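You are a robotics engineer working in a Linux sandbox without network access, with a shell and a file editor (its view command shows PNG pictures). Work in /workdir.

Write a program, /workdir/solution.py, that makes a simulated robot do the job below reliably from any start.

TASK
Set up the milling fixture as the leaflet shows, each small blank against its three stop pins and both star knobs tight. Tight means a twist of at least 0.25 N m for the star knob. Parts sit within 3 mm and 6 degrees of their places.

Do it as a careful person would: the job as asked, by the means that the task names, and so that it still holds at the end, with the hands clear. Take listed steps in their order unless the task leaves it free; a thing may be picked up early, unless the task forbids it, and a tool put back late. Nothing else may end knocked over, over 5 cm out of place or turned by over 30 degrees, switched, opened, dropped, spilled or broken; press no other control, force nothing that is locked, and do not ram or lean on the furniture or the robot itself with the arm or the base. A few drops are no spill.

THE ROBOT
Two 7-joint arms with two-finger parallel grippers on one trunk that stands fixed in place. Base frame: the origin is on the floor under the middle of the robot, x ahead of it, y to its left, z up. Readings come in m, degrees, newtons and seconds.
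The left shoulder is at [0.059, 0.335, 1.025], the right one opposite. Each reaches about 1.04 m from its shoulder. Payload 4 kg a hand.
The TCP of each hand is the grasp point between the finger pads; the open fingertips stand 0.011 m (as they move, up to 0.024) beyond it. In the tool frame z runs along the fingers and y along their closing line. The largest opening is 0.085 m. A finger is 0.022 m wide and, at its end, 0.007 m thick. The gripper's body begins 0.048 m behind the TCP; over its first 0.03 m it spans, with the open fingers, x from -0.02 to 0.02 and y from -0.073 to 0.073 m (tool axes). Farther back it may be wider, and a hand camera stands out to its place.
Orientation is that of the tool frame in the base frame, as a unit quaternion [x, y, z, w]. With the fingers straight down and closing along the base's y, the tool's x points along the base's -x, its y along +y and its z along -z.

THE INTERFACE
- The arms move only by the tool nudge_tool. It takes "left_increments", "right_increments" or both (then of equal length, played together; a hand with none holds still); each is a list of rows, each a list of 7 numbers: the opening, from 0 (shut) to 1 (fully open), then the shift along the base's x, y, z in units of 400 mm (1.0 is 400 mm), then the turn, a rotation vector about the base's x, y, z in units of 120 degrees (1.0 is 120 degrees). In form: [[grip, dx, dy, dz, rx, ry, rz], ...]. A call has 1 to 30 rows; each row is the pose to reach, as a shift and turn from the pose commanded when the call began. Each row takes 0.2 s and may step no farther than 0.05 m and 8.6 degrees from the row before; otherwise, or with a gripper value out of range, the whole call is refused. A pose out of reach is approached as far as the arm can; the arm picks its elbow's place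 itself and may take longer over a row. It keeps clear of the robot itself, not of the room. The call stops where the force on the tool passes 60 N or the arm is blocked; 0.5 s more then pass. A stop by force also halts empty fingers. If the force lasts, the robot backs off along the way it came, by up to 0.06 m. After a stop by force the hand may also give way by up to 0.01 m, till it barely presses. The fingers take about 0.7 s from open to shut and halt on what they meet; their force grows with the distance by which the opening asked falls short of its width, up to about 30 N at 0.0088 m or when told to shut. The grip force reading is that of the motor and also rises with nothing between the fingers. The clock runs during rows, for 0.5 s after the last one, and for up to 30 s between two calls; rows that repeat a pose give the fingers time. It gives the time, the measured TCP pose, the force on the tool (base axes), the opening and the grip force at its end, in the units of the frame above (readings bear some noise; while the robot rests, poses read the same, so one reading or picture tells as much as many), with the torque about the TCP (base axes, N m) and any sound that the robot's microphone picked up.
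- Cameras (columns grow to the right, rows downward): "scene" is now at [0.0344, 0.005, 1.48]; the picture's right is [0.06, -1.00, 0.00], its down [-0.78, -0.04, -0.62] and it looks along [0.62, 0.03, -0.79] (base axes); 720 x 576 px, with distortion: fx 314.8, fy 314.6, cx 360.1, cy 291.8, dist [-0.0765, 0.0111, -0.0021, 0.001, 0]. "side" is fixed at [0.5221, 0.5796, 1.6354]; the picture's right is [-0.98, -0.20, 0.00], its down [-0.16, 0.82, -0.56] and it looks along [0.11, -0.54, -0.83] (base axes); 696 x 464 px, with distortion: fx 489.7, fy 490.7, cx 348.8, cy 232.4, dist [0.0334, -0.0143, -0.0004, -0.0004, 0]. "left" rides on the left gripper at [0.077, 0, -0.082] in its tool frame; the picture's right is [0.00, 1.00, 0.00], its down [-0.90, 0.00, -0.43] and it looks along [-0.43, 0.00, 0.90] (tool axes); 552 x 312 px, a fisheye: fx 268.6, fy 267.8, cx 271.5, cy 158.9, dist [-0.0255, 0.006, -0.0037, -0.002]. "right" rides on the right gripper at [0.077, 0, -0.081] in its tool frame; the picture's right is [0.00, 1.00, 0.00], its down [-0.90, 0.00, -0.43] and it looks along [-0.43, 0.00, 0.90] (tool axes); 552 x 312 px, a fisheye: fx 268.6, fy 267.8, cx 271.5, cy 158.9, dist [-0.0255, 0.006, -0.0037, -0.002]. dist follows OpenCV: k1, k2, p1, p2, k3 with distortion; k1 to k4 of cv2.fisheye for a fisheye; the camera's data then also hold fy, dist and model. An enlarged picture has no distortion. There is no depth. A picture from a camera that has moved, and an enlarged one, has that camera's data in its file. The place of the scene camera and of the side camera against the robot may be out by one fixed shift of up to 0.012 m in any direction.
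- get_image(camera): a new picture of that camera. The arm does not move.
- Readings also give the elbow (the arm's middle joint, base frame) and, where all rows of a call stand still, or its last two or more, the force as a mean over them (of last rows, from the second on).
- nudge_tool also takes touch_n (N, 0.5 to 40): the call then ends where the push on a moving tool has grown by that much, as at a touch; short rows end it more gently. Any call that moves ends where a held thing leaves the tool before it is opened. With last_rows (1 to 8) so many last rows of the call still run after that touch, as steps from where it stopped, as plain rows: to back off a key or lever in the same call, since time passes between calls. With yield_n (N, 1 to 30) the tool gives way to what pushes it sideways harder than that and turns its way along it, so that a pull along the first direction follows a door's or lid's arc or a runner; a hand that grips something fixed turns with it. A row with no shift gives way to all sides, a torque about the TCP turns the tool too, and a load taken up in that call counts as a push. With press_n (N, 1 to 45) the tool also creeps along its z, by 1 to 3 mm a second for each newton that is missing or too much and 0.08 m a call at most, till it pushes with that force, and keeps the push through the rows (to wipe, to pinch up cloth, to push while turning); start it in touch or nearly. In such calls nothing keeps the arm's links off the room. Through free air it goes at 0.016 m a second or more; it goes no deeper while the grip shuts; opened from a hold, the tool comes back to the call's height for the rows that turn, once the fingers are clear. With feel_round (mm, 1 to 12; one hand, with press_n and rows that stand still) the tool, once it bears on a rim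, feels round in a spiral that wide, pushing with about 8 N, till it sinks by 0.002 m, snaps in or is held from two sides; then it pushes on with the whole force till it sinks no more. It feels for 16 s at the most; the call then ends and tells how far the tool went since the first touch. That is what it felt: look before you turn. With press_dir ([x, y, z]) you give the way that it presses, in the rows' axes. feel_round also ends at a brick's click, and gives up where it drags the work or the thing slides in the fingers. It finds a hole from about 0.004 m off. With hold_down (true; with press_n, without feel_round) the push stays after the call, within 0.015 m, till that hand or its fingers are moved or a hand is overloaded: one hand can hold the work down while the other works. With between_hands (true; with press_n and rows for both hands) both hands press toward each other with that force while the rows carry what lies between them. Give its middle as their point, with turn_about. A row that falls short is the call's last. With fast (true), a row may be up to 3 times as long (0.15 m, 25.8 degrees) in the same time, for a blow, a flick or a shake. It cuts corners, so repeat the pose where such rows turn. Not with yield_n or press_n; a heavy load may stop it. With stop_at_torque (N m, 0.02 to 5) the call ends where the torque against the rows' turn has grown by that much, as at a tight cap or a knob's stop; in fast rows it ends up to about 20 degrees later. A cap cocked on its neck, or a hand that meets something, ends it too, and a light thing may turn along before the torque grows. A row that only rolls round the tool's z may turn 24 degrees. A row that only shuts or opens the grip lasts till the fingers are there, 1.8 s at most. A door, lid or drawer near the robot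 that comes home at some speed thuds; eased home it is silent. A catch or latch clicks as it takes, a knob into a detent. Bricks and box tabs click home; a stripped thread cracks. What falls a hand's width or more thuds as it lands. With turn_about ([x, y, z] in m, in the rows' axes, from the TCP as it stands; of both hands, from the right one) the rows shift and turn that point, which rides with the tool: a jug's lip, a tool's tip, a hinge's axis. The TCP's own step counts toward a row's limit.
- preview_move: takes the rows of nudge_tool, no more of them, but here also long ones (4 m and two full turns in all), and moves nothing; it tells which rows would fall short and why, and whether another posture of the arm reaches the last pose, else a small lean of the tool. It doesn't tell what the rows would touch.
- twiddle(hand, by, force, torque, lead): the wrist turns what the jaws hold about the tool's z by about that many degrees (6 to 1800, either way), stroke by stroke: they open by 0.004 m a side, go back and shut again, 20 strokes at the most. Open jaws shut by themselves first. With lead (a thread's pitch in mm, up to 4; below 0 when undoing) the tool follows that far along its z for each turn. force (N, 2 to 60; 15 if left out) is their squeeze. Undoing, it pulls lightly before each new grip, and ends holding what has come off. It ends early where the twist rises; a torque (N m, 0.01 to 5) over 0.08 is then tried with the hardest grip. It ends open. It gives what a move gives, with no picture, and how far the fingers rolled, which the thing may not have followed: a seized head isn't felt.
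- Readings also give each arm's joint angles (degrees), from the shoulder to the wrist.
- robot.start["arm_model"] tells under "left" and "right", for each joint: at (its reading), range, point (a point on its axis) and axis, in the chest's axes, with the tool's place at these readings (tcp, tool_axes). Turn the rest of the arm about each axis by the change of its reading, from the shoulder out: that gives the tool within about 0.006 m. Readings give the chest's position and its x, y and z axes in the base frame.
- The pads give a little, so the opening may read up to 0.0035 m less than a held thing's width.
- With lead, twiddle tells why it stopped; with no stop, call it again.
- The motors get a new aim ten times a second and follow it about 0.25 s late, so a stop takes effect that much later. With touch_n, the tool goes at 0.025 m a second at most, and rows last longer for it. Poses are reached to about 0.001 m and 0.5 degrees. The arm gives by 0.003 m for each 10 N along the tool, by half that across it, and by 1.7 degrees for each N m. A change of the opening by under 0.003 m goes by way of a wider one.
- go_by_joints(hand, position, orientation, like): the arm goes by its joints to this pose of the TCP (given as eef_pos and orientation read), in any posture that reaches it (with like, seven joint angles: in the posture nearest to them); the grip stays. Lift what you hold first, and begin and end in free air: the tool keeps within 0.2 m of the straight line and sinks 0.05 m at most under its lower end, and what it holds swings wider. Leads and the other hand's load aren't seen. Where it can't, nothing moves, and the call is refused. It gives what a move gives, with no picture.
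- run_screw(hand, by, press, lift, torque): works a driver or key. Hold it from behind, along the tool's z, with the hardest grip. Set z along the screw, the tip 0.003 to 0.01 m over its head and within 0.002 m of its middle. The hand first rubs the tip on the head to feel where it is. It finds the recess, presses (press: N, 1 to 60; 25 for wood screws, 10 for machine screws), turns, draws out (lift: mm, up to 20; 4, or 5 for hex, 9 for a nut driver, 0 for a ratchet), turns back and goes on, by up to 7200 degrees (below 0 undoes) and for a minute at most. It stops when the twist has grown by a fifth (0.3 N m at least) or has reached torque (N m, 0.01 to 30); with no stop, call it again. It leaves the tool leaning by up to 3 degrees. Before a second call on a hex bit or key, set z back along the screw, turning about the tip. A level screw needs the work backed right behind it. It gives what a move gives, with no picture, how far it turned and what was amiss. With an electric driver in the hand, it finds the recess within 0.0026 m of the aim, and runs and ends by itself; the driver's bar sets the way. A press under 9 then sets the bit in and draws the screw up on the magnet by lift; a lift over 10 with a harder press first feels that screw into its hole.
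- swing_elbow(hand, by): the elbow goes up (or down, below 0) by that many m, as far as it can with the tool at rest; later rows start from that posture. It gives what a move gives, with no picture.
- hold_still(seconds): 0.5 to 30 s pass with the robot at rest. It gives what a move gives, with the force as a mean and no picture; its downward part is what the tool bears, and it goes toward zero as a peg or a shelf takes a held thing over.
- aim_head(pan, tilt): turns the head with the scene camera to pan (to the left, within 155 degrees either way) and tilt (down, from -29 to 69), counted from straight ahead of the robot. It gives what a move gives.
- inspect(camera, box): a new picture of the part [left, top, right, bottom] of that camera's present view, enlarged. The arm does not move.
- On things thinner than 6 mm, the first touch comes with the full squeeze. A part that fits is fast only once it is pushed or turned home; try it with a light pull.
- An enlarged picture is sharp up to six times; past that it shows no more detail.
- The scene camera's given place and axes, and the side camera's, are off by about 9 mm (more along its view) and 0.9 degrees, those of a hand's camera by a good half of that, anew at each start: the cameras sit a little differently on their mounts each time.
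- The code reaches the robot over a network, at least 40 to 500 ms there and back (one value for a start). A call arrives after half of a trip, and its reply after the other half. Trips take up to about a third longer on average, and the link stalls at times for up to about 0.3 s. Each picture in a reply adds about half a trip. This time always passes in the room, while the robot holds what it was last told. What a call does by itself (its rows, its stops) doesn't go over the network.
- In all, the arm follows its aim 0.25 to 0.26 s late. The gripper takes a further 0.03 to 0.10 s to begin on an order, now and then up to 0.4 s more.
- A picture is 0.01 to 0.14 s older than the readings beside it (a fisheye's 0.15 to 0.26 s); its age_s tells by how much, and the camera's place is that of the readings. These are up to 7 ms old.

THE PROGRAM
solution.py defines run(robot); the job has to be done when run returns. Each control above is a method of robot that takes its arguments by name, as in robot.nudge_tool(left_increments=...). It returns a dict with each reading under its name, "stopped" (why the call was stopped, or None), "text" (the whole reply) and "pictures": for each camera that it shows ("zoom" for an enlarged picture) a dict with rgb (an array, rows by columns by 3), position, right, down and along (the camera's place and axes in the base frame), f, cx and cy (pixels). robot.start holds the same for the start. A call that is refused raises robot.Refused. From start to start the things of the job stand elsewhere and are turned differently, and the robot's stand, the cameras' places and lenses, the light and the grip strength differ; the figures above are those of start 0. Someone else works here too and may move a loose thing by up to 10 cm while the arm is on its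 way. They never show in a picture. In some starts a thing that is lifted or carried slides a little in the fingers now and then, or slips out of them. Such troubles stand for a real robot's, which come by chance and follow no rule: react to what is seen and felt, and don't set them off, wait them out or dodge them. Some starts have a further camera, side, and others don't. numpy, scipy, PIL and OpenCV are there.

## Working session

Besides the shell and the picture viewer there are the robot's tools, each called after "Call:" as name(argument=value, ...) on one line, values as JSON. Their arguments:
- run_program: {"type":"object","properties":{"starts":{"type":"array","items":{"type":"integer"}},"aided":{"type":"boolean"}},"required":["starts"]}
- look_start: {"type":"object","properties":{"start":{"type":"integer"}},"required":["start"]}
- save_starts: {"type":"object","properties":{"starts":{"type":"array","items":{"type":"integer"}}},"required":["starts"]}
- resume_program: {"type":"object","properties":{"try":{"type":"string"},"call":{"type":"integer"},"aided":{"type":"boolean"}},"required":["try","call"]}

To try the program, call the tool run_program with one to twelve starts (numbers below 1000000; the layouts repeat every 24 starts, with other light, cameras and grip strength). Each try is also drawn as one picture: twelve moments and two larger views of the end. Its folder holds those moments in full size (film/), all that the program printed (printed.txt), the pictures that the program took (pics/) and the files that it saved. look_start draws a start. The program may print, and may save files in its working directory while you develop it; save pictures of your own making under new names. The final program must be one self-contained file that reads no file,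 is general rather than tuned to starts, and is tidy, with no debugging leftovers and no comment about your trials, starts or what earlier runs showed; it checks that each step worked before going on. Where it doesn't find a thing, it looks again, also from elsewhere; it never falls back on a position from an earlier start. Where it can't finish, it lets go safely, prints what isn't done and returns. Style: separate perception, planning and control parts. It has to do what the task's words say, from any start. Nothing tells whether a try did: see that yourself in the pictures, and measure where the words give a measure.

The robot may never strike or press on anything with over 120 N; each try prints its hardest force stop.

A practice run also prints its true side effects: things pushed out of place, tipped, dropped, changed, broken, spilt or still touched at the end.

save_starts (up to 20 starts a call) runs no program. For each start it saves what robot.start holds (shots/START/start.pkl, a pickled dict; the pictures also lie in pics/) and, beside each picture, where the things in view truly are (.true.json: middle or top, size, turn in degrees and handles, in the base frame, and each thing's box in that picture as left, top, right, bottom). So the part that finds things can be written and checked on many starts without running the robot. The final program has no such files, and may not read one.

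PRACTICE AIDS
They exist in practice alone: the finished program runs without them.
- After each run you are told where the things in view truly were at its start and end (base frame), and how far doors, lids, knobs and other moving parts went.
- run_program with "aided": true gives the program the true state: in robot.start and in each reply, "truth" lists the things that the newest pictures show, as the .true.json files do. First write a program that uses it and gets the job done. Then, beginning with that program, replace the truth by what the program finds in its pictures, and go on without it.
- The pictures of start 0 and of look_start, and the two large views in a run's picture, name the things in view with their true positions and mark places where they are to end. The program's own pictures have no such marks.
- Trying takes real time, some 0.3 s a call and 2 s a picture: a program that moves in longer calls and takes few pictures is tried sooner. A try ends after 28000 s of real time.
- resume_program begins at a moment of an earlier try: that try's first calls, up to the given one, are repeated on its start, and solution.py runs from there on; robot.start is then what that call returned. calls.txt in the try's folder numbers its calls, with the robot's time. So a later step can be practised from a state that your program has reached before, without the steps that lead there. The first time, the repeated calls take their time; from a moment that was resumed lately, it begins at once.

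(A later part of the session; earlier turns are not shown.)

View /tmp/m0.png

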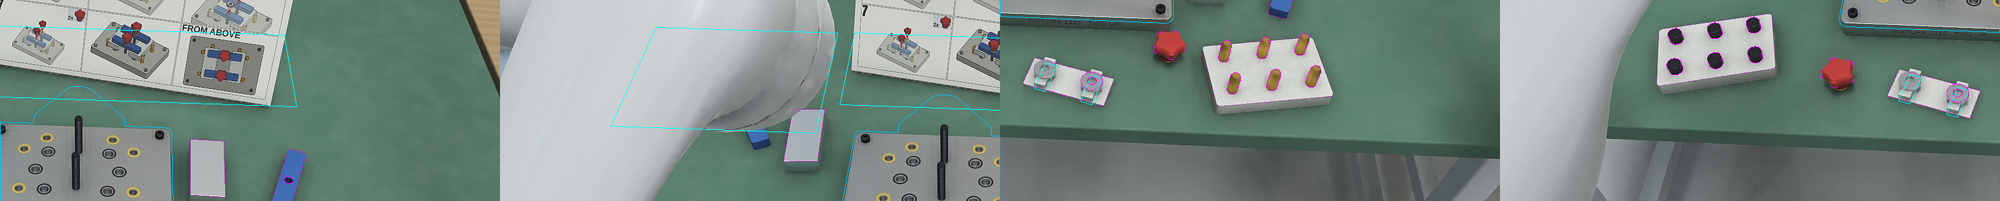

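```bash
cd /workdir && ls && ls src dev runs && wc -l src/*.py && cat src/a_model.py
```

```text
__pycache__
dev
pics
runs
shots
solution.py
src
start0
dev:
base.py
build.sh
cal0.py
core.py
ed.py
meas.py
mont.py
off.py
surv.py
wrap.py

runs:
002_start0
003_start0
004_start0
005_start0
006_start0
007_start0
008_start10
008_start11
008_start2
008_start4
008_start7
008_start8

src:
a_model.py
b_perception.py
c_planning.py
d_control.py
e_job.py
  223 src/a_model.py
  383 src/b_perception.py
   29 src/c_planning.py
  116 src/d_control.py
   58 src/e_job.py
  809 total
"""Set up the milling fixture as its leaflet shows.

Order: six rest buttons, six stop pins, two blanks (each pushed against its three pins), two bridge
clamps, two washers, two star knobs (screwed tight).

The file has five parts: models, perception, planning, control, and the job that ties them together.
Lengths are in mm and angles in degrees; a pose is a 4 x 4 matrix in the robot's base frame.
"""
import itertools
from dataclasses import dataclass, replace
from functools import lru_cache

import cv2
import numpy as np
from scipy.ndimage import map_coordinates
from scipy.optimize import least_squares
from scipy.spatial.transform import Rotation


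class Trouble(Exception):
    """A step did not work as planned."""


# ======================================================================================================
# Models: poses, the fixture, its parts and the gripper
# ======================================================================================================

def shift(x=0.0, y=0.0, z=0.0):
    pose = np.eye(4)
    pose[:3, 3] = x, y, z
    return pose


def turn(x=0.0, y=0.0, z=0.0):
    """The pose that turns by this rotation vector."""
    pose = np.eye(4)
    pose[:3, :3] = cv2.Rodrigues(np.radians([float(x), float(y), float(z)]))[0]
    return pose


def turn_about(point, vector):
    return shift(*point) @ turn(*vector) @ shift(*-np.asarray(point))


def inverse(pose):
    return np.linalg.inv(pose)


def apply(pose, points):
    return np.asarray(points) @ pose[:3, :3].T + pose[:3, 3]


def origin(pose):
    return pose[:3, 3].copy()


def heading(pose):
    """Direction of the pose's x axis, seen from above."""
    return np.degrees(np.arctan2(pose[1, 0], pose[0, 0]))


def wrap(angle, period=360.0):
    return (angle + period / 2) % period - period / 2


def difference(start, end):
    """Shift and rotation vector, in base axes, that lead from one pose to another."""
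    rotation = Rotation.from_matrix(end[:3, :3] @ start[:3, :3].T)
    return origin(end) - origin(start), rotation.as_rotvec(degrees=True)


def blend(start, end, share):
    offset, rotation = difference(start, end)
    return shift(*offset * share) @ turn_about(origin(start), rotation * share) @ start


def leaning(azimuth, lean):
    """Tool orientation with the fingers down and leaning toward the azimuth, the camera on top."""
    return turn(z=azimuth) @ turn(y=-lean) @ turn(x=180)


def circle(radius, z, count=48):
    angle = (np.arange(count) + 0.5) * 2 * np.pi / count
    return np.c_[radius * np.cos(angle), radius * np.sin(angle), np.full(count, float(z))]


def rounded_box(length, width, radius, z):
    corners = circle(radius, z, 24)
    return corners + np.sign(corners) * [length / 2 - radius, width / 2 - radius, 0]


def star(scale, z):
    """Outline of the star knob's five lobes, one of them on the x axis."""
    angle = np.arange(120) * 2 * np.pi / 120
    radius = scale * (17.7 + 1.7 * np.cos(5 * angle))
    return np.c_[radius * np.cos(angle), radius * np.sin(angle), np.full(120, float(z))]


@dataclass(frozen=True, eq=False)
class Kind:
    """A sort of thing. Its frame lies in the middle of the face it rests on, x along its length."""
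    name: str
    length: float
    width: float
    height: float
    corner: float               # radius of its corners, seen from above
    colour: str = 'grey'
    shank: float = 0.0          # length of the shank below the resting face
    period: float = 180.0       # turn after which it looks the same; 0 for a round thing
    hull: np.ndarray = None     # points whose silhouette is the edge that shows in pictures
    bore: float = 0.0           # radius of the hole through its top


BUTTON = Kind('rest button', 16, 16, 11.5, 8, 'black', shank=11.5, period=0,
              hull=np.r_[circle(8, 0), circle(8, 10.7), circle(7.2, 11.5)])
PIN = Kind('stop pin', 12, 12, 28.5, 6, 'brass', shank=11.5, period=0,
           hull=np.r_[circle(6, 0), circle(6, 24), circle(4.2, 28.5)])
BLANK = Kind('small blank', 100, 44, 20, 0.5, hull=rounded_box(99.8, 43.9, 0.5, 20))
CLAMP = Kind('bridge clamp', 112, 24, 14, 4, 'blue', bore=6,
             hull=np.r_[rounded_box(112, 24, 4, 0), rounded_box(112, 24, 4, 14)])
WASHER = Kind('thick washer', 26, 26, 5, 13, period=0, bore=5.5, hull=circle(12.6, 5))
KNOB = Kind('star knob', 39, 39, 31, 19.5, 'red', period=72,
            hull=np.r_[star(1, 20), star(1, 27), star(0.85, 31)])
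RACK = Kind('rack', 136, 86, 18.3, 5, hull=rounded_box(136, 86, 5, 18))
TRAY = Kind('washer tray', 100, 40, 4, 1, hull=rounded_box(100, 40, 1, 4))
RIB = Kind('rib of the washer tray', 14, 40, 12, 1)
PLATE = Kind('fixture plate', 160, 240, 0, 8)
STUD = Kind('stud', 10, 10, 58, 5)
SCREW = Kind('corner screw', 13, 13, 6, 6.5)


@dataclass(eq=False)
class Thing:
    kind: Kind
    pose: np.ndarray


# Places in the plate's frame, which lies in the middle of its top face.
PLATE_THICKNESS = 25.0
BUTTON_HOLES = [(30, -40), (-2, -54), (-36, -40), (30, 40), (-2, 54), (-36, 40)]
PIN_HOLES = [(56, 44), (34, 72), (-36, 72), (56, -44), (34, -72), (-36, -72)]
RINGS = np.array([(x, y, 0.0) for x, y in PIN_HOLES + BUTTON_HOLES])
BLANK_PLACES = [(0, 44), (0, -44)]
STUDS = [(32, 0), (-32, 0)]
SCREWS = list(itertools.product((-66, 66), (-106, 106)))
RACK_SLOTS = list(itertools.product((-46, 0, 46), (-23, 23)))
TRAY_SLOTS = [(-29, 0), (29, 0)]

FULL_OPENING = 85.0
PAD_HALF_WIDTH = 11.0
CAMERA_ON_TOOL = np.array([77.0, 0.0, -82.0])
CAMERA_AXIS = np.array([-0.43, 0.0, 0.903])


def fingertip(opening):
    """How far the fingertips stand beyond the TCP; they swing forward as they close."""
    return np.sqrt(57.5 ** 2 - (opening / 2 - 5.7) ** 2) - 33.0


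@lru_cache(maxsize=None)
def gripper_blocks(opening):
    """The hand as convex blocks in the tool frame: (outline in y and z, lowest x, highest x)."""
    gap, tip = opening / 2, fingertip(opening)
    elbow = -66 - opening / 4
    finger = [
        ([(gap, tip), (gap + 7.5, tip), (gap + 7.5, tip - 38), (gap, tip - 38)], PAD_HALF_WIDTH),
        ([(gap + 7, tip - 6.5), (gap + 12.5, tip - 6.5), (gap + 14.5, tip - 12), (gap + 14.5, tip - 38),
          (gap + 7, tip - 38)], 7.5),
        ([(gap + 7, tip - 18), (gap + 14.5, tip - 18), (gap + 31, tip - 47), (gap + 32.5, tip - 52),
          (gap + 2, tip - 52), (gap + 2, tip - 40)], 11),
        ([(gap + 32.5, tip - 50), (66 + opening / 12, elbow), (52, elbow - 8), (gap + 20, tip - 52)], 11),
        ([(gap + 1.5, tip - 39), (gap + 14, tip - 39), (20, -78), (7, -78)], 16),
    ]
    blocks = [(np.array(outline) * [side, 1], -half, half) for outline, half in finger for side in (1, -1)]
    blocks.append((np.array([(-20, -51), (20, -51), (43, -86), (-43, -86)]), -20, 20))
    blocks.append((np.array([(-38, -105), (38, -105), (38, -150), (-38, -150)]), -38, 38))
    blocks.append((np.array([(-18, -86), (18, -86), (18, -125), (-18, -125)]), -57, -36))
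    return blocks


@lru_cache(maxsize=None)
def gripper_points(opening):
    """Points on the hand's surface, in the tool frame."""
    points = []
    for outline, low, high in gripper_blocks(opening):
        pitch = 3.5 if outline[:, 1].max() > -50 else 8.0
        for start, end in zip(outline, np.roll(outline, -1, axis=0)):
            edge = np.linspace(start, end, int(np.linalg.norm(end - start) / pitch) + 1, endpoint=False)
            for x in np.linspace(low, high, int((high - low) / pitch) + 2):
                points.append(np.c_[np.full(len(edge), x), edge])
    return np.concatenate(points)


def distance_to(thing, points):
    """Signed distance from points to a thing, taken as solid from its top down to the bench."""
    kind = thing.kind
    local = (points - thing.pose[:3, 3]) @ thing.pose[:3, :3]
    x = np.abs(local[..., 0]) - kind.length / 2 + kind.corner
    y = np.abs(local[..., 1]) - kind.width / 2 + kind.corner
    side = np.hypot(np.maximum(x, 0), np.maximum(y, 0)) + np.minimum(np.maximum(x, y), 0) - kind.corner
    up = local[..., 2] - kind.height
    return np.hypot(np.maximum(side, 0), np.maximum(up, 0)) + np.minimum(np.maximum(side, up), 0)


def fixture_things(plate):
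    """The bare fixture as obstacles."""
    return ([Thing(PLATE, plate)] + [Thing(STUD, plate @ shift(*at)) for at in STUDS]
            + [Thing(SCREW, plate @ shift(*at)) for at in SCREWS])


def leaflet_steps(plate):
    """Every part at its place on the fixture, in the leaflet's order."""
    on_blanks = BUTTON.height + BLANK.height
    layers = [(BUTTON, BUTTON_HOLES, 0, 0),
              (PIN, PIN_HOLES, 0, 0),
              (BLANK, BLANK_PLACES, BUTTON.height, 0),
              (CLAMP, STUDS, on_blanks, 90),
              (WASHER, STUDS, on_blanks + CLAMP.height, 0),
              (KNOB, STUDS, on_blanks + CLAMP.height + WASHER.height, 0)]
    return [Thing(kind, plate @ shift(x, y, z) @ turn(z=yaw))
            for kind, places, z, yaw in layers for x, y in places]
```

```bash
cd /workdir && cat src/b_perception.py
```

```text
# ======================================================================================================
# Perception: pictures in, poses out
# ======================================================================================================

# Weights on log R, G, B that are high on a colour and low round it. Grey things reflect whatever is
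# near, so their edges count in either sense.
COLOUR_CUES = {'black': (-0.33, -0.34, -0.33), 'brass': (0.5, 0.0, -1.0), 'yellow': (0.5, 0.5, -1.0),
               'blue': (-0.6, -0.4, 1.0), 'red': (1.0, -1.0, 0.0)}
# log(R/G) and log(B/G) of each colour, less those of the green bench top.
CHROMA = {'bench': (0.0, 0.0), 'grey': (0.3, 0.2), 'red': (1.3, 0.25), 'blue': (-0.2, 0.65),
          'brass': (0.5, -0.55)}
FAINTEST_EDGE = 0.04


class View:
    """An enlarged, undistorted picture with the corrected pose of its camera."""

    def __init__(self, picture, mount):
        self.log_rgb = np.log(picture['rgb'].astype(np.float32) + 10)
        self.reported = np.eye(4)
        axes = np.c_[picture['right'], picture['down'], picture['along']]
        self.reported[:3, :3] = Rotation.from_matrix(axes).as_matrix()
        self.reported[:3, 3] = np.array(picture['position']) * 1000
        self.pose = self.reported @ mount
        self.focal = picture['f']
        self.centre = np.array([picture['cx'], picture['cy']])
        self.hidden = np.zeros(self.log_rgb.shape[:2], np.uint8)

    def project(self, points, pose=None):
        pose = self.pose if pose is None else pose
        local = (points - pose[:3, 3]) @ pose[:3, :3]
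        return local[..., :2] / np.maximum(local[..., 2:], 1.0) * self.focal + self.centre

    def pixels_per_mm(self, point):
        return self.focal / max((point - origin(self.pose)) @ self.pose[:3, 2], 1.0)

    def hide(self, points, margin=3):
        """Marks the silhouette of these points as covering whatever lies behind."""
        outline = cv2.convexHull(np.round(self.project(points)).astype(np.int32))
        cv2.fillConvexPoly(self.hidden, outline, 1)
        cv2.polylines(self.hidden, [outline], True, 1, 2 * margin + 1)

    def shows(self, pixels):
        height, width = self.hidden.shape
        column, row = np.round(pixels[..., 0]).astype(int), np.round(pixels[..., 1]).astype(int)
        inside = (column >= 2) & (column < width - 2) & (row >= 2) & (row < height - 2)
        return inside & (self.hidden[row.clip(0, height - 1), column.clip(0, width - 1)] == 0)

    def colours_at(self, points):
        return sample(self.log_rgb, self.project(points))


def sample(image, pixels):
    where = [pixels[..., 1], pixels[..., 0]]
    return np.stack([map_coordinates(image[..., k], where, order=1, mode='nearest') for k in range(3)], -1)


def contrast(inside, outside, colour):
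    """How much of an edge of that colour lies between two log colours."""
    if colour in COLOUR_CUES:
        return (inside - outside) @ np.float32(COLOUR_CUES[colour])
    step = inside - outside
    return np.abs(step.mean(-1)) + np.abs(step[..., 0] + step[..., 2] - 2 * step[..., 1]) / 2


def find_edges(view, pixels, normals, reach, colour):
    """For each pixel, the offset along its normal to the best edge within reach, and its strength."""
    steps = np.arange(-np.ceil(reach) - 1.25, np.ceil(reach) + 1.3, 0.25)
    smooth = cv2.GaussianBlur(view.log_rgb, (0, 0), 0.7)
    profile = sample(smooth, pixels[:, None] + steps[:, None] * normals[:, None])
    strength = contrast(profile[:, :-10], profile[:, 10:], colour)
    offsets = steps[5:-5]
    best = np.argmax(strength * (1 - 0.3 * (offsets / offsets[-1]) ** 2), axis=1)
    return offsets[best], strength[np.arange(len(best)), best]


def silhouette(view, pose, hull, count, longest=np.inf):
    """Points round the silhouette of a convex hull (in its own frame) and their normals in the picture."""
    pixels = view.project(apply(pose, hull))
    first = cv2.convexHull(pixels.astype(np.float32), returnPoints=False)[:, 0]
    second = np.roll(first, -1)
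    sides = pixels[second] - pixels[first]
    lengths = np.linalg.norm(sides, axis=1) + 1e-9
    used = lengths * (np.linalg.norm(hull[second, :2] - hull[first, :2], axis=1) < longest)
    ends = np.cumsum(used)
    along = (np.arange(count) + 0.5) / count * ends[-1]
    side = np.searchsorted(ends, along)
    share = ((ends[side] - along) / lengths[side])[:, None]
    normals = sides[side, ::-1] * [1, -1] / lengths[side, None]
    return hull[first[side]] * share + hull[second[side]] * (1 - share), normals


def outline(view, kind, pose):
    """The edges by which a thing shows: its silhouette and the rim of its bore."""
    points, normals = silhouette(view, pose, kind.hull, 120 if kind.length > 50 else 72,
                                 longest=4.0 if kind is KNOB else np.inf)
    if kind.bore:
        rim, outward = silhouette(view, pose, circle(kind.bore, kind.height), 36)
        points, normals = np.r_[points, rim], np.r_[normals, -outward]
    return points, normals


def on_the_level(pose, values):
    """The freedom of a thing that stands on a level surface."""
    return shift(values[0], values[1]) @ turn_about(origin(pose), (0, 0, values[2])) @ pose


def search_outline(view, kind, poses, step):
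    """The one of these nearby poses at which the outline lies best on edges."""
    points, normals = outline(view, kind, poses[len(poses) // 2])
    spread = max(1.0, 0.6 * step * view.pixels_per_mm(origin(poses[0])))
    smooth = cv2.GaussianBlur(view.log_rgb, (0, 0), 0.6 * spread)
    pixels = view.project(np.stack([apply(pose, points) for pose in poses]))
    strength = contrast(sample(smooth, pixels - spread * normals), sample(smooth, pixels + spread * normals),
                        kind.colour)
    return poses[np.argmax((np.sqrt(strength.clip(0, 0.6)) * view.shows(pixels)).sum(axis=1))]


def edge_support(view, kind, pose):
    """The share of the visible outline that lies on an edge in the picture."""
    points, normals = outline(view, kind, pose)
    pixels = view.project(apply(pose, points))
    visible = view.shows(pixels)
    near = max(1.2, 0.55 * view.pixels_per_mm(origin(pose)))
    offsets, strength = find_edges(view, pixels, normals, 2.5 * near, kind.colour)
    good = visible & (np.abs(offsets) <= near) & (strength > FAINTEST_EDGE)
    return good.sum() / max(visible.sum(), 0.3 * len(points))


def fit_outline(view, kind, start, freedom=on_the_level, stiffness=(0.02, 0.02, 0.02)):
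    """Moves a pose within its freedom until the outline lies on the picture's edges."""
    values = np.zeros(len(stiffness))
    scale = view.pixels_per_mm(origin(start))
    for reach in (max(3.0, 1.6 * scale), max(2.0, 1.0 * scale), max(2.0, 0.6 * scale)):
        points, normals = outline(view, kind, freedom(start, values))
        pixels = view.project(apply(freedom(start, values), points))
        offsets, strength = find_edges(view, pixels, normals, reach, kind.colour)
        edges = pixels + offsets[:, None] * normals
        weight = view.shows(pixels) * (strength > FAINTEST_EDGE)

        def misfit(trial):
            gaps = view.project(apply(freedom(start, trial), points)) - edges
            return np.r_[(gaps * normals).sum(axis=1) * weight, trial * stiffness]

        values = least_squares(misfit, values, loss='cauchy', f_scale=reach / 4, max_nfev=12).x
    return freedom(start, values)


def locate(view, thing, reach, swing=6.0):
    """Finds a standing thing within reach of where it is expected: its pose and its edge support."""
    kind = thing.kind
    step = max(1.0, reach / 10)
    offsets = np.arange(-np.ceil(reach / step), np.ceil(reach / step) + 1) * step
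    turns = np.linspace(-swing, swing, 2 * int(swing * kind.length / 250) + 3) if kind.period else [0.0]
    turned = [on_the_level(thing.pose, (0, 0, angle)) for angle in turns]
    poses = [shift(x, y) @ pose for pose in turned for x in offsets for y in offsets]
    pose = fit_outline(view, kind, search_outline(view, kind, poses, step),
                       stiffness=(0.02, 0.02, 0.02 if kind.period else 50.0))
    return pose, edge_support(view, kind, pose)


# ---- The plate's rings, which also calibrate the cameras ----------------------------------------------

class Plan:
    """Views redrawn as seen from straight above, true to scale at one height."""

    def __init__(self, views, low, high, z, pitch):
        self.low, self.z, self.pitch = np.asarray(low, float), z, pitch
        x, y = np.meshgrid(np.arange(low[0], high[0], pitch), np.arange(low[1], high[1], pitch))
        self.points = np.stack([x, y, np.full_like(x, z)], axis=-1)
        self.log_rgb = np.zeros(self.points.shape, np.float32)
        self.seen = np.zeros(x.shape, bool)
        for view in views:
            pixels = view.project(self.points).astype(np.float32)
            shown = view.shows(pixels)
            blur = max(0.6, 0.4 * pitch * view.pixels_per_mm(self.points.mean(axis=(0, 1))))
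            colours = cv2.remap(cv2.GaussianBlur(view.log_rgb, (0, 0), blur), pixels, None, cv2.INTER_LINEAR)
            if (shown & self.seen).any():
                colours += np.median((self.log_rgb - colours)[shown & self.seen], axis=0)
            self.log_rgb[shown & ~self.seen] = colours[shown & ~self.seen]
            self.seen |= shown

    def place(self, cell):
        return self.low + np.asarray(cell) * self.pitch

    def covered_by(self, thing, margin=0.0):
        flat = self.points.copy()
        flat[..., 2] = -1000
        return distance_to(thing, flat) < margin


def find_plate(view, low, high, z):
    """The plate's rough pose, from the pattern of its six yellow rings; None if they don't show."""
    plan = Plan([view], low, high, z, 1.5)
    yellow = plan.log_rgb @ np.float32(COLOUR_CUES['yellow'])
    spots = (cv2.GaussianBlur(yellow, (0, 0), 3.6) - cv2.GaussianBlur(yellow, (0, 0), 8)) * plan.seen
    rows, columns = np.nonzero((spots == cv2.dilate(spots, np.ones((13, 13)))) & (spots > 0.03))
    strongest = np.argsort(-spots[rows, columns])[:70]
    found = plan.place(np.c_[columns, rows][strongest]) @ [1, 1j]
    pattern = np.array(PIN_HOLES) @ [1, 1j]
    best, least = None, 20.0
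    for (a, b), (p, q) in itertools.product([(2, 5), (1, 4), (0, 5)], itertools.permutations(found, 2)):
        factor = (q - p) / (pattern[b] - pattern[a])
        if abs(abs(factor) - 1) < 0.1:
            misses = np.abs((p + factor * (pattern - pattern[a]))[:, None] - found).min(axis=1)
            if misses.clip(0, 8).sum() < least:
                least, middle = misses.clip(0, 8).sum(), p - factor * pattern[a]
                best = shift(middle.real, middle.imag, z) @ turn(z=np.degrees(np.angle(factor)))
    return best


def find_rings(view, plate):
    """The rings that show near where this plate pose puts them: their places on the plate, their pixels."""
    rim = circle(1, 0, 40)
    places, pixels = [], []
    for index, ring in enumerate(RINGS):
        radius, colour = (8.5, 'yellow') if index < len(PIN_HOLES) else (9.4, 'black')
        flat = Kind('ring', 2 * radius, 2 * radius, 0, radius, colour, period=0, hull=rim * radius)
        pose, support = locate(view, Thing(flat, plate @ shift(*ring)), 4.0)
        if support > 0.7 and view.shows(view.project(apply(pose, flat.hull))).mean() > 0.8:
            places.append(ring)
            pixels.append(view.project(origin(pose)))
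    return np.array(places), np.array(pixels)


def small_motion(values):
    return shift(*values[:3]) @ turn(*values[3:6])


def calibrate_hands(sightings, plate):
    """The plate's pose and each hand camera's error of mount, from (camera, view, rings, pixels)."""
    cameras = sorted({camera for camera, *_ in sightings})

    def unpack(values):
        mounts = {camera: small_motion(values[4 + 6 * k:]) for k, camera in enumerate(cameras)}
        return shift(*values[:3]) @ plate @ turn(z=values[3]), mounts

    def misfit(values):
        pose, mounts = unpack(values)
        gaps = [(view.project(apply(pose, rings), view.reported @ mounts[camera]) - pixels)
                for camera, view, rings, pixels in sightings]
        # The noise of a pose reading moves all rings of a picture together, so their mean counts less.
        gaps = [(gap - 0.8 * gap.mean(axis=0)).ravel() for gap in gaps]
        return np.concatenate(gaps + [values[4:] * np.tile([0.02] * 3 + [0.2] * 3, len(cameras))])

    fit = least_squares(misfit, np.zeros(4 + 6 * len(cameras)), loss='soft_l1', f_scale=0.3)
    return (*unpack(fit.x), np.median(np.abs(fit.fun)))


def calibrate_fixed_camera(view, rings, pixels):
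    """The error of mount of a camera that sees these rings, whose places are known."""
    def misfit(values):
        gaps = view.project(rings, view.reported @ small_motion(values)) - pixels
        return np.r_[gaps.ravel() / 0.3, values[:3] / 12, values[3:] / 0.9]

    return small_motion(least_squares(misfit, np.zeros(6), loss='soft_l1', f_scale=2.0).x)


# ---- The survey of the bench ---------------------------------------------------------------------------

class ColourPlan(Plan):
    """A plan whose cells are sorted by colour, with the bench top as the reference."""

    def __init__(self, views, low, high, z, pitch=2.0):
        super().__init__(views, low, high, z, pitch)
        chroma = self.log_rgb[..., [0, 2]] - self.log_rgb[..., [1]]
        greenest = self.seen & (chroma.sum(-1) <= np.percentile(chroma.sum(-1)[self.seen], 40))
        chroma -= np.median(chroma[greenest], axis=0)
        self.light = self.log_rgb.mean(-1) - np.median(self.log_rgb[greenest].mean(-1))
        nearest = np.argmin([np.linalg.norm(chroma - value, axis=-1) for value in CHROMA.values()], axis=0)
        self.masks = {name: (nearest == k) & self.seen for k, name in enumerate(CHROMA)}
        self.masks['black'] = (self.light < -0.45) & self.masks['grey']
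        self.masks['grey'] &= ~self.masks['black']


def match_rectangles(plan, mask, kind, count):
    """Rough poses of the places where the mask is most like the top of this kind of thing."""
    size = int(np.hypot(kind.length, kind.width) / 2 / plan.pitch) + 5
    x, y = np.meshgrid(*[np.arange(-size, size + 1) * plan.pitch] * 2)
    cells = np.stack([x, y, np.full_like(x, -1000)], axis=-1)
    angles = np.arange(0, 180, 6) if kind.period == 180 else [0]
    scores = []
    for angle in angles:
        distance = distance_to(Thing(kind, turn(z=angle)), cells)
        inside, border = distance < -1.5, (distance > 1.5) & (distance < 7)
        kernel = np.float32(inside / inside.sum() - 0.7 * border / border.sum())
        scores.append(cv2.filter2D(mask.astype(np.float32), -1, kernel, borderType=cv2.BORDER_CONSTANT))
    best, score = np.argmax(scores, axis=0), np.max(scores, axis=0)
    poses = []
    while len(poses) < count and score.max() > 0.45:
        row, column = np.unravel_index(score.argmax(), score.shape)
        poses.append(shift(*plan.place((column, row)), plan.z - kind.height) @ turn(z=angles[best[row, column]]))
        score[plan.covered_by(Thing(kind, poses[-1]), 0.4 * kind.width)] = 0
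    return poses


class Survey:
    """What lies on the bench round the fixture, from pictures of the scene camera."""

    def __init__(self, views, plate):
        self.views, self.plate = views, plate
        self.bench = plate[2, 3] - PLATE_THICKNESS
        self.low, self.high = work_area(plate)
        self.things = []
        for view in views:
            view.hide(apply(plate, np.r_[rounded_box(160, 240, 8, 0), rounded_box(160, 240, 8, -4)]), 1)
            view.hide(apply(plate, np.r_[rounded_box(104, 112, 8, 0), rounded_box(104, 112, 8, 46),
                                         rounded_box(104, 40, 19, 90)]), 1)
        for rack in self.find(RACK, 2):
            self.find_pegs(rack)
        self.find(KNOB, 2)
        self.find(CLAMP, 2)
        self.find(BLANK, 2, accept=self.is_plain)
        for tray in self.find(TRAY, 1):
            self.find_washers(tray)
        self.find_backdrop()

    def view_of(self, pose):
        """The picture that has this place nearest to its middle."""
        return min(self.views, key=lambda view: abs(view.project(origin(pose))[0] - view.hidden.shape[1] / 2))

    def find(self, kind, count, accept=lambda thing: True):
        plan = ColourPlan(self.views, self.low, self.high, self.bench + kind.height)
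        mask = plan.masks[kind.colour] & (plan.light > (0.15 if kind is RACK else -np.inf))
        for thing in self.things:
            mask &= ~plan.covered_by(thing, 2.0)
        found = []
        for pose in match_rectangles(plan, mask, kind, count + 2):
            pose, support = locate(self.view_of(pose), Thing(kind, pose), 10.0, 36.0 if kind is KNOB else 6.0)
            if support > 0.55 and accept(Thing(kind, pose)):
                found.append((support, Thing(kind, pose)))
        kept = []
        for _, thing in sorted(found, key=lambda entry: -entry[0]):
            if len(kept) < count and all(distance_to(other, origin(thing.pose)) > 0 for other in kept):
                kept.append(thing)
        self.things += kept
        return kept

    def is_plain(self, thing):
        """Tells a blank from the washer tray, which has much the same outline."""
        x, y = np.meshgrid(np.arange(-42.0, 43, 2), np.arange(-14.0, 15, 2))
        top = apply(thing.pose, np.stack([x, y, np.full_like(x, thing.kind.height)], axis=-1))
        light = self.view_of(thing.pose).colours_at(top).mean(-1)
        detail = cv2.GaussianBlur(light, (0, 0), 0.6) - cv2.GaussianBlur(light, (0, 0), 2.5)
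        return np.percentile(np.abs(detail), 75) < 0.018

    def find_pegs(self, rack):
        for slot in RACK_SLOTS:
            pose = rack.pose @ shift(*slot, RACK.height)
            view = self.view_of(pose)
            body = np.median(view.colours_at(apply(pose, circle(3, 11, 12))), axis=0)
            ground = np.median(view.colours_at(apply(pose, circle(16, 0, 16))), axis=0)
            if contrast(body, ground, 'yellow') > 0.35:
                self.things.append(Thing(PIN, pose))
            elif contrast(body, ground, 'black') > 0.7:
                self.things.append(Thing(BUTTON, pose))

    def find_washers(self, tray):
        for slot in TRAY_SLOTS:
            self.things.append(Thing(RIB, tray.pose @ shift(*slot)))
            pose, support = locate(self.view_of(tray.pose), Thing(WASHER, tray.pose @ shift(*slot, RIB.height)), 5.0)
            if support > 0.6:
                self.things.append(Thing(WASHER, pose))

    def find_backdrop(self):
        """Large things behind the fixture, such as the leaflet's stand, as tall obstacles."""
        plan = ColourPlan(self.views, self.low, self.high, self.bench)
        mask = plan.seen & ~plan.masks['bench'] & (plan.points[..., 0] > self.plate[0, 3] + 100)
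        for thing in self.things:
            mask &= ~plan.covered_by(thing, 1.6 * thing.kind.height)
        mask = cv2.morphologyEx(mask.astype(np.uint8), cv2.MORPH_OPEN, np.ones((5, 5), np.uint8))
        for contour in cv2.findContours(mask, cv2.RETR_EXTERNAL, cv2.CHAIN_APPROX_SIMPLE)[0]:
            middle, (length, width), angle = cv2.minAreaRect(contour)
            if length * width * plan.pitch ** 2 > 6000:
                kind = Kind('backdrop', length * plan.pitch, width * plan.pitch, 120, 1)
                self.things.append(Thing(kind, shift(*plan.place(middle), self.bench) @ turn(z=angle)))


def work_area(plate):
    """The low and high corner of the stretch of bench where the parts are looked for."""
    return plate[:2, 3] - [270, 470], plate[:2, 3] + [330, 470]
```

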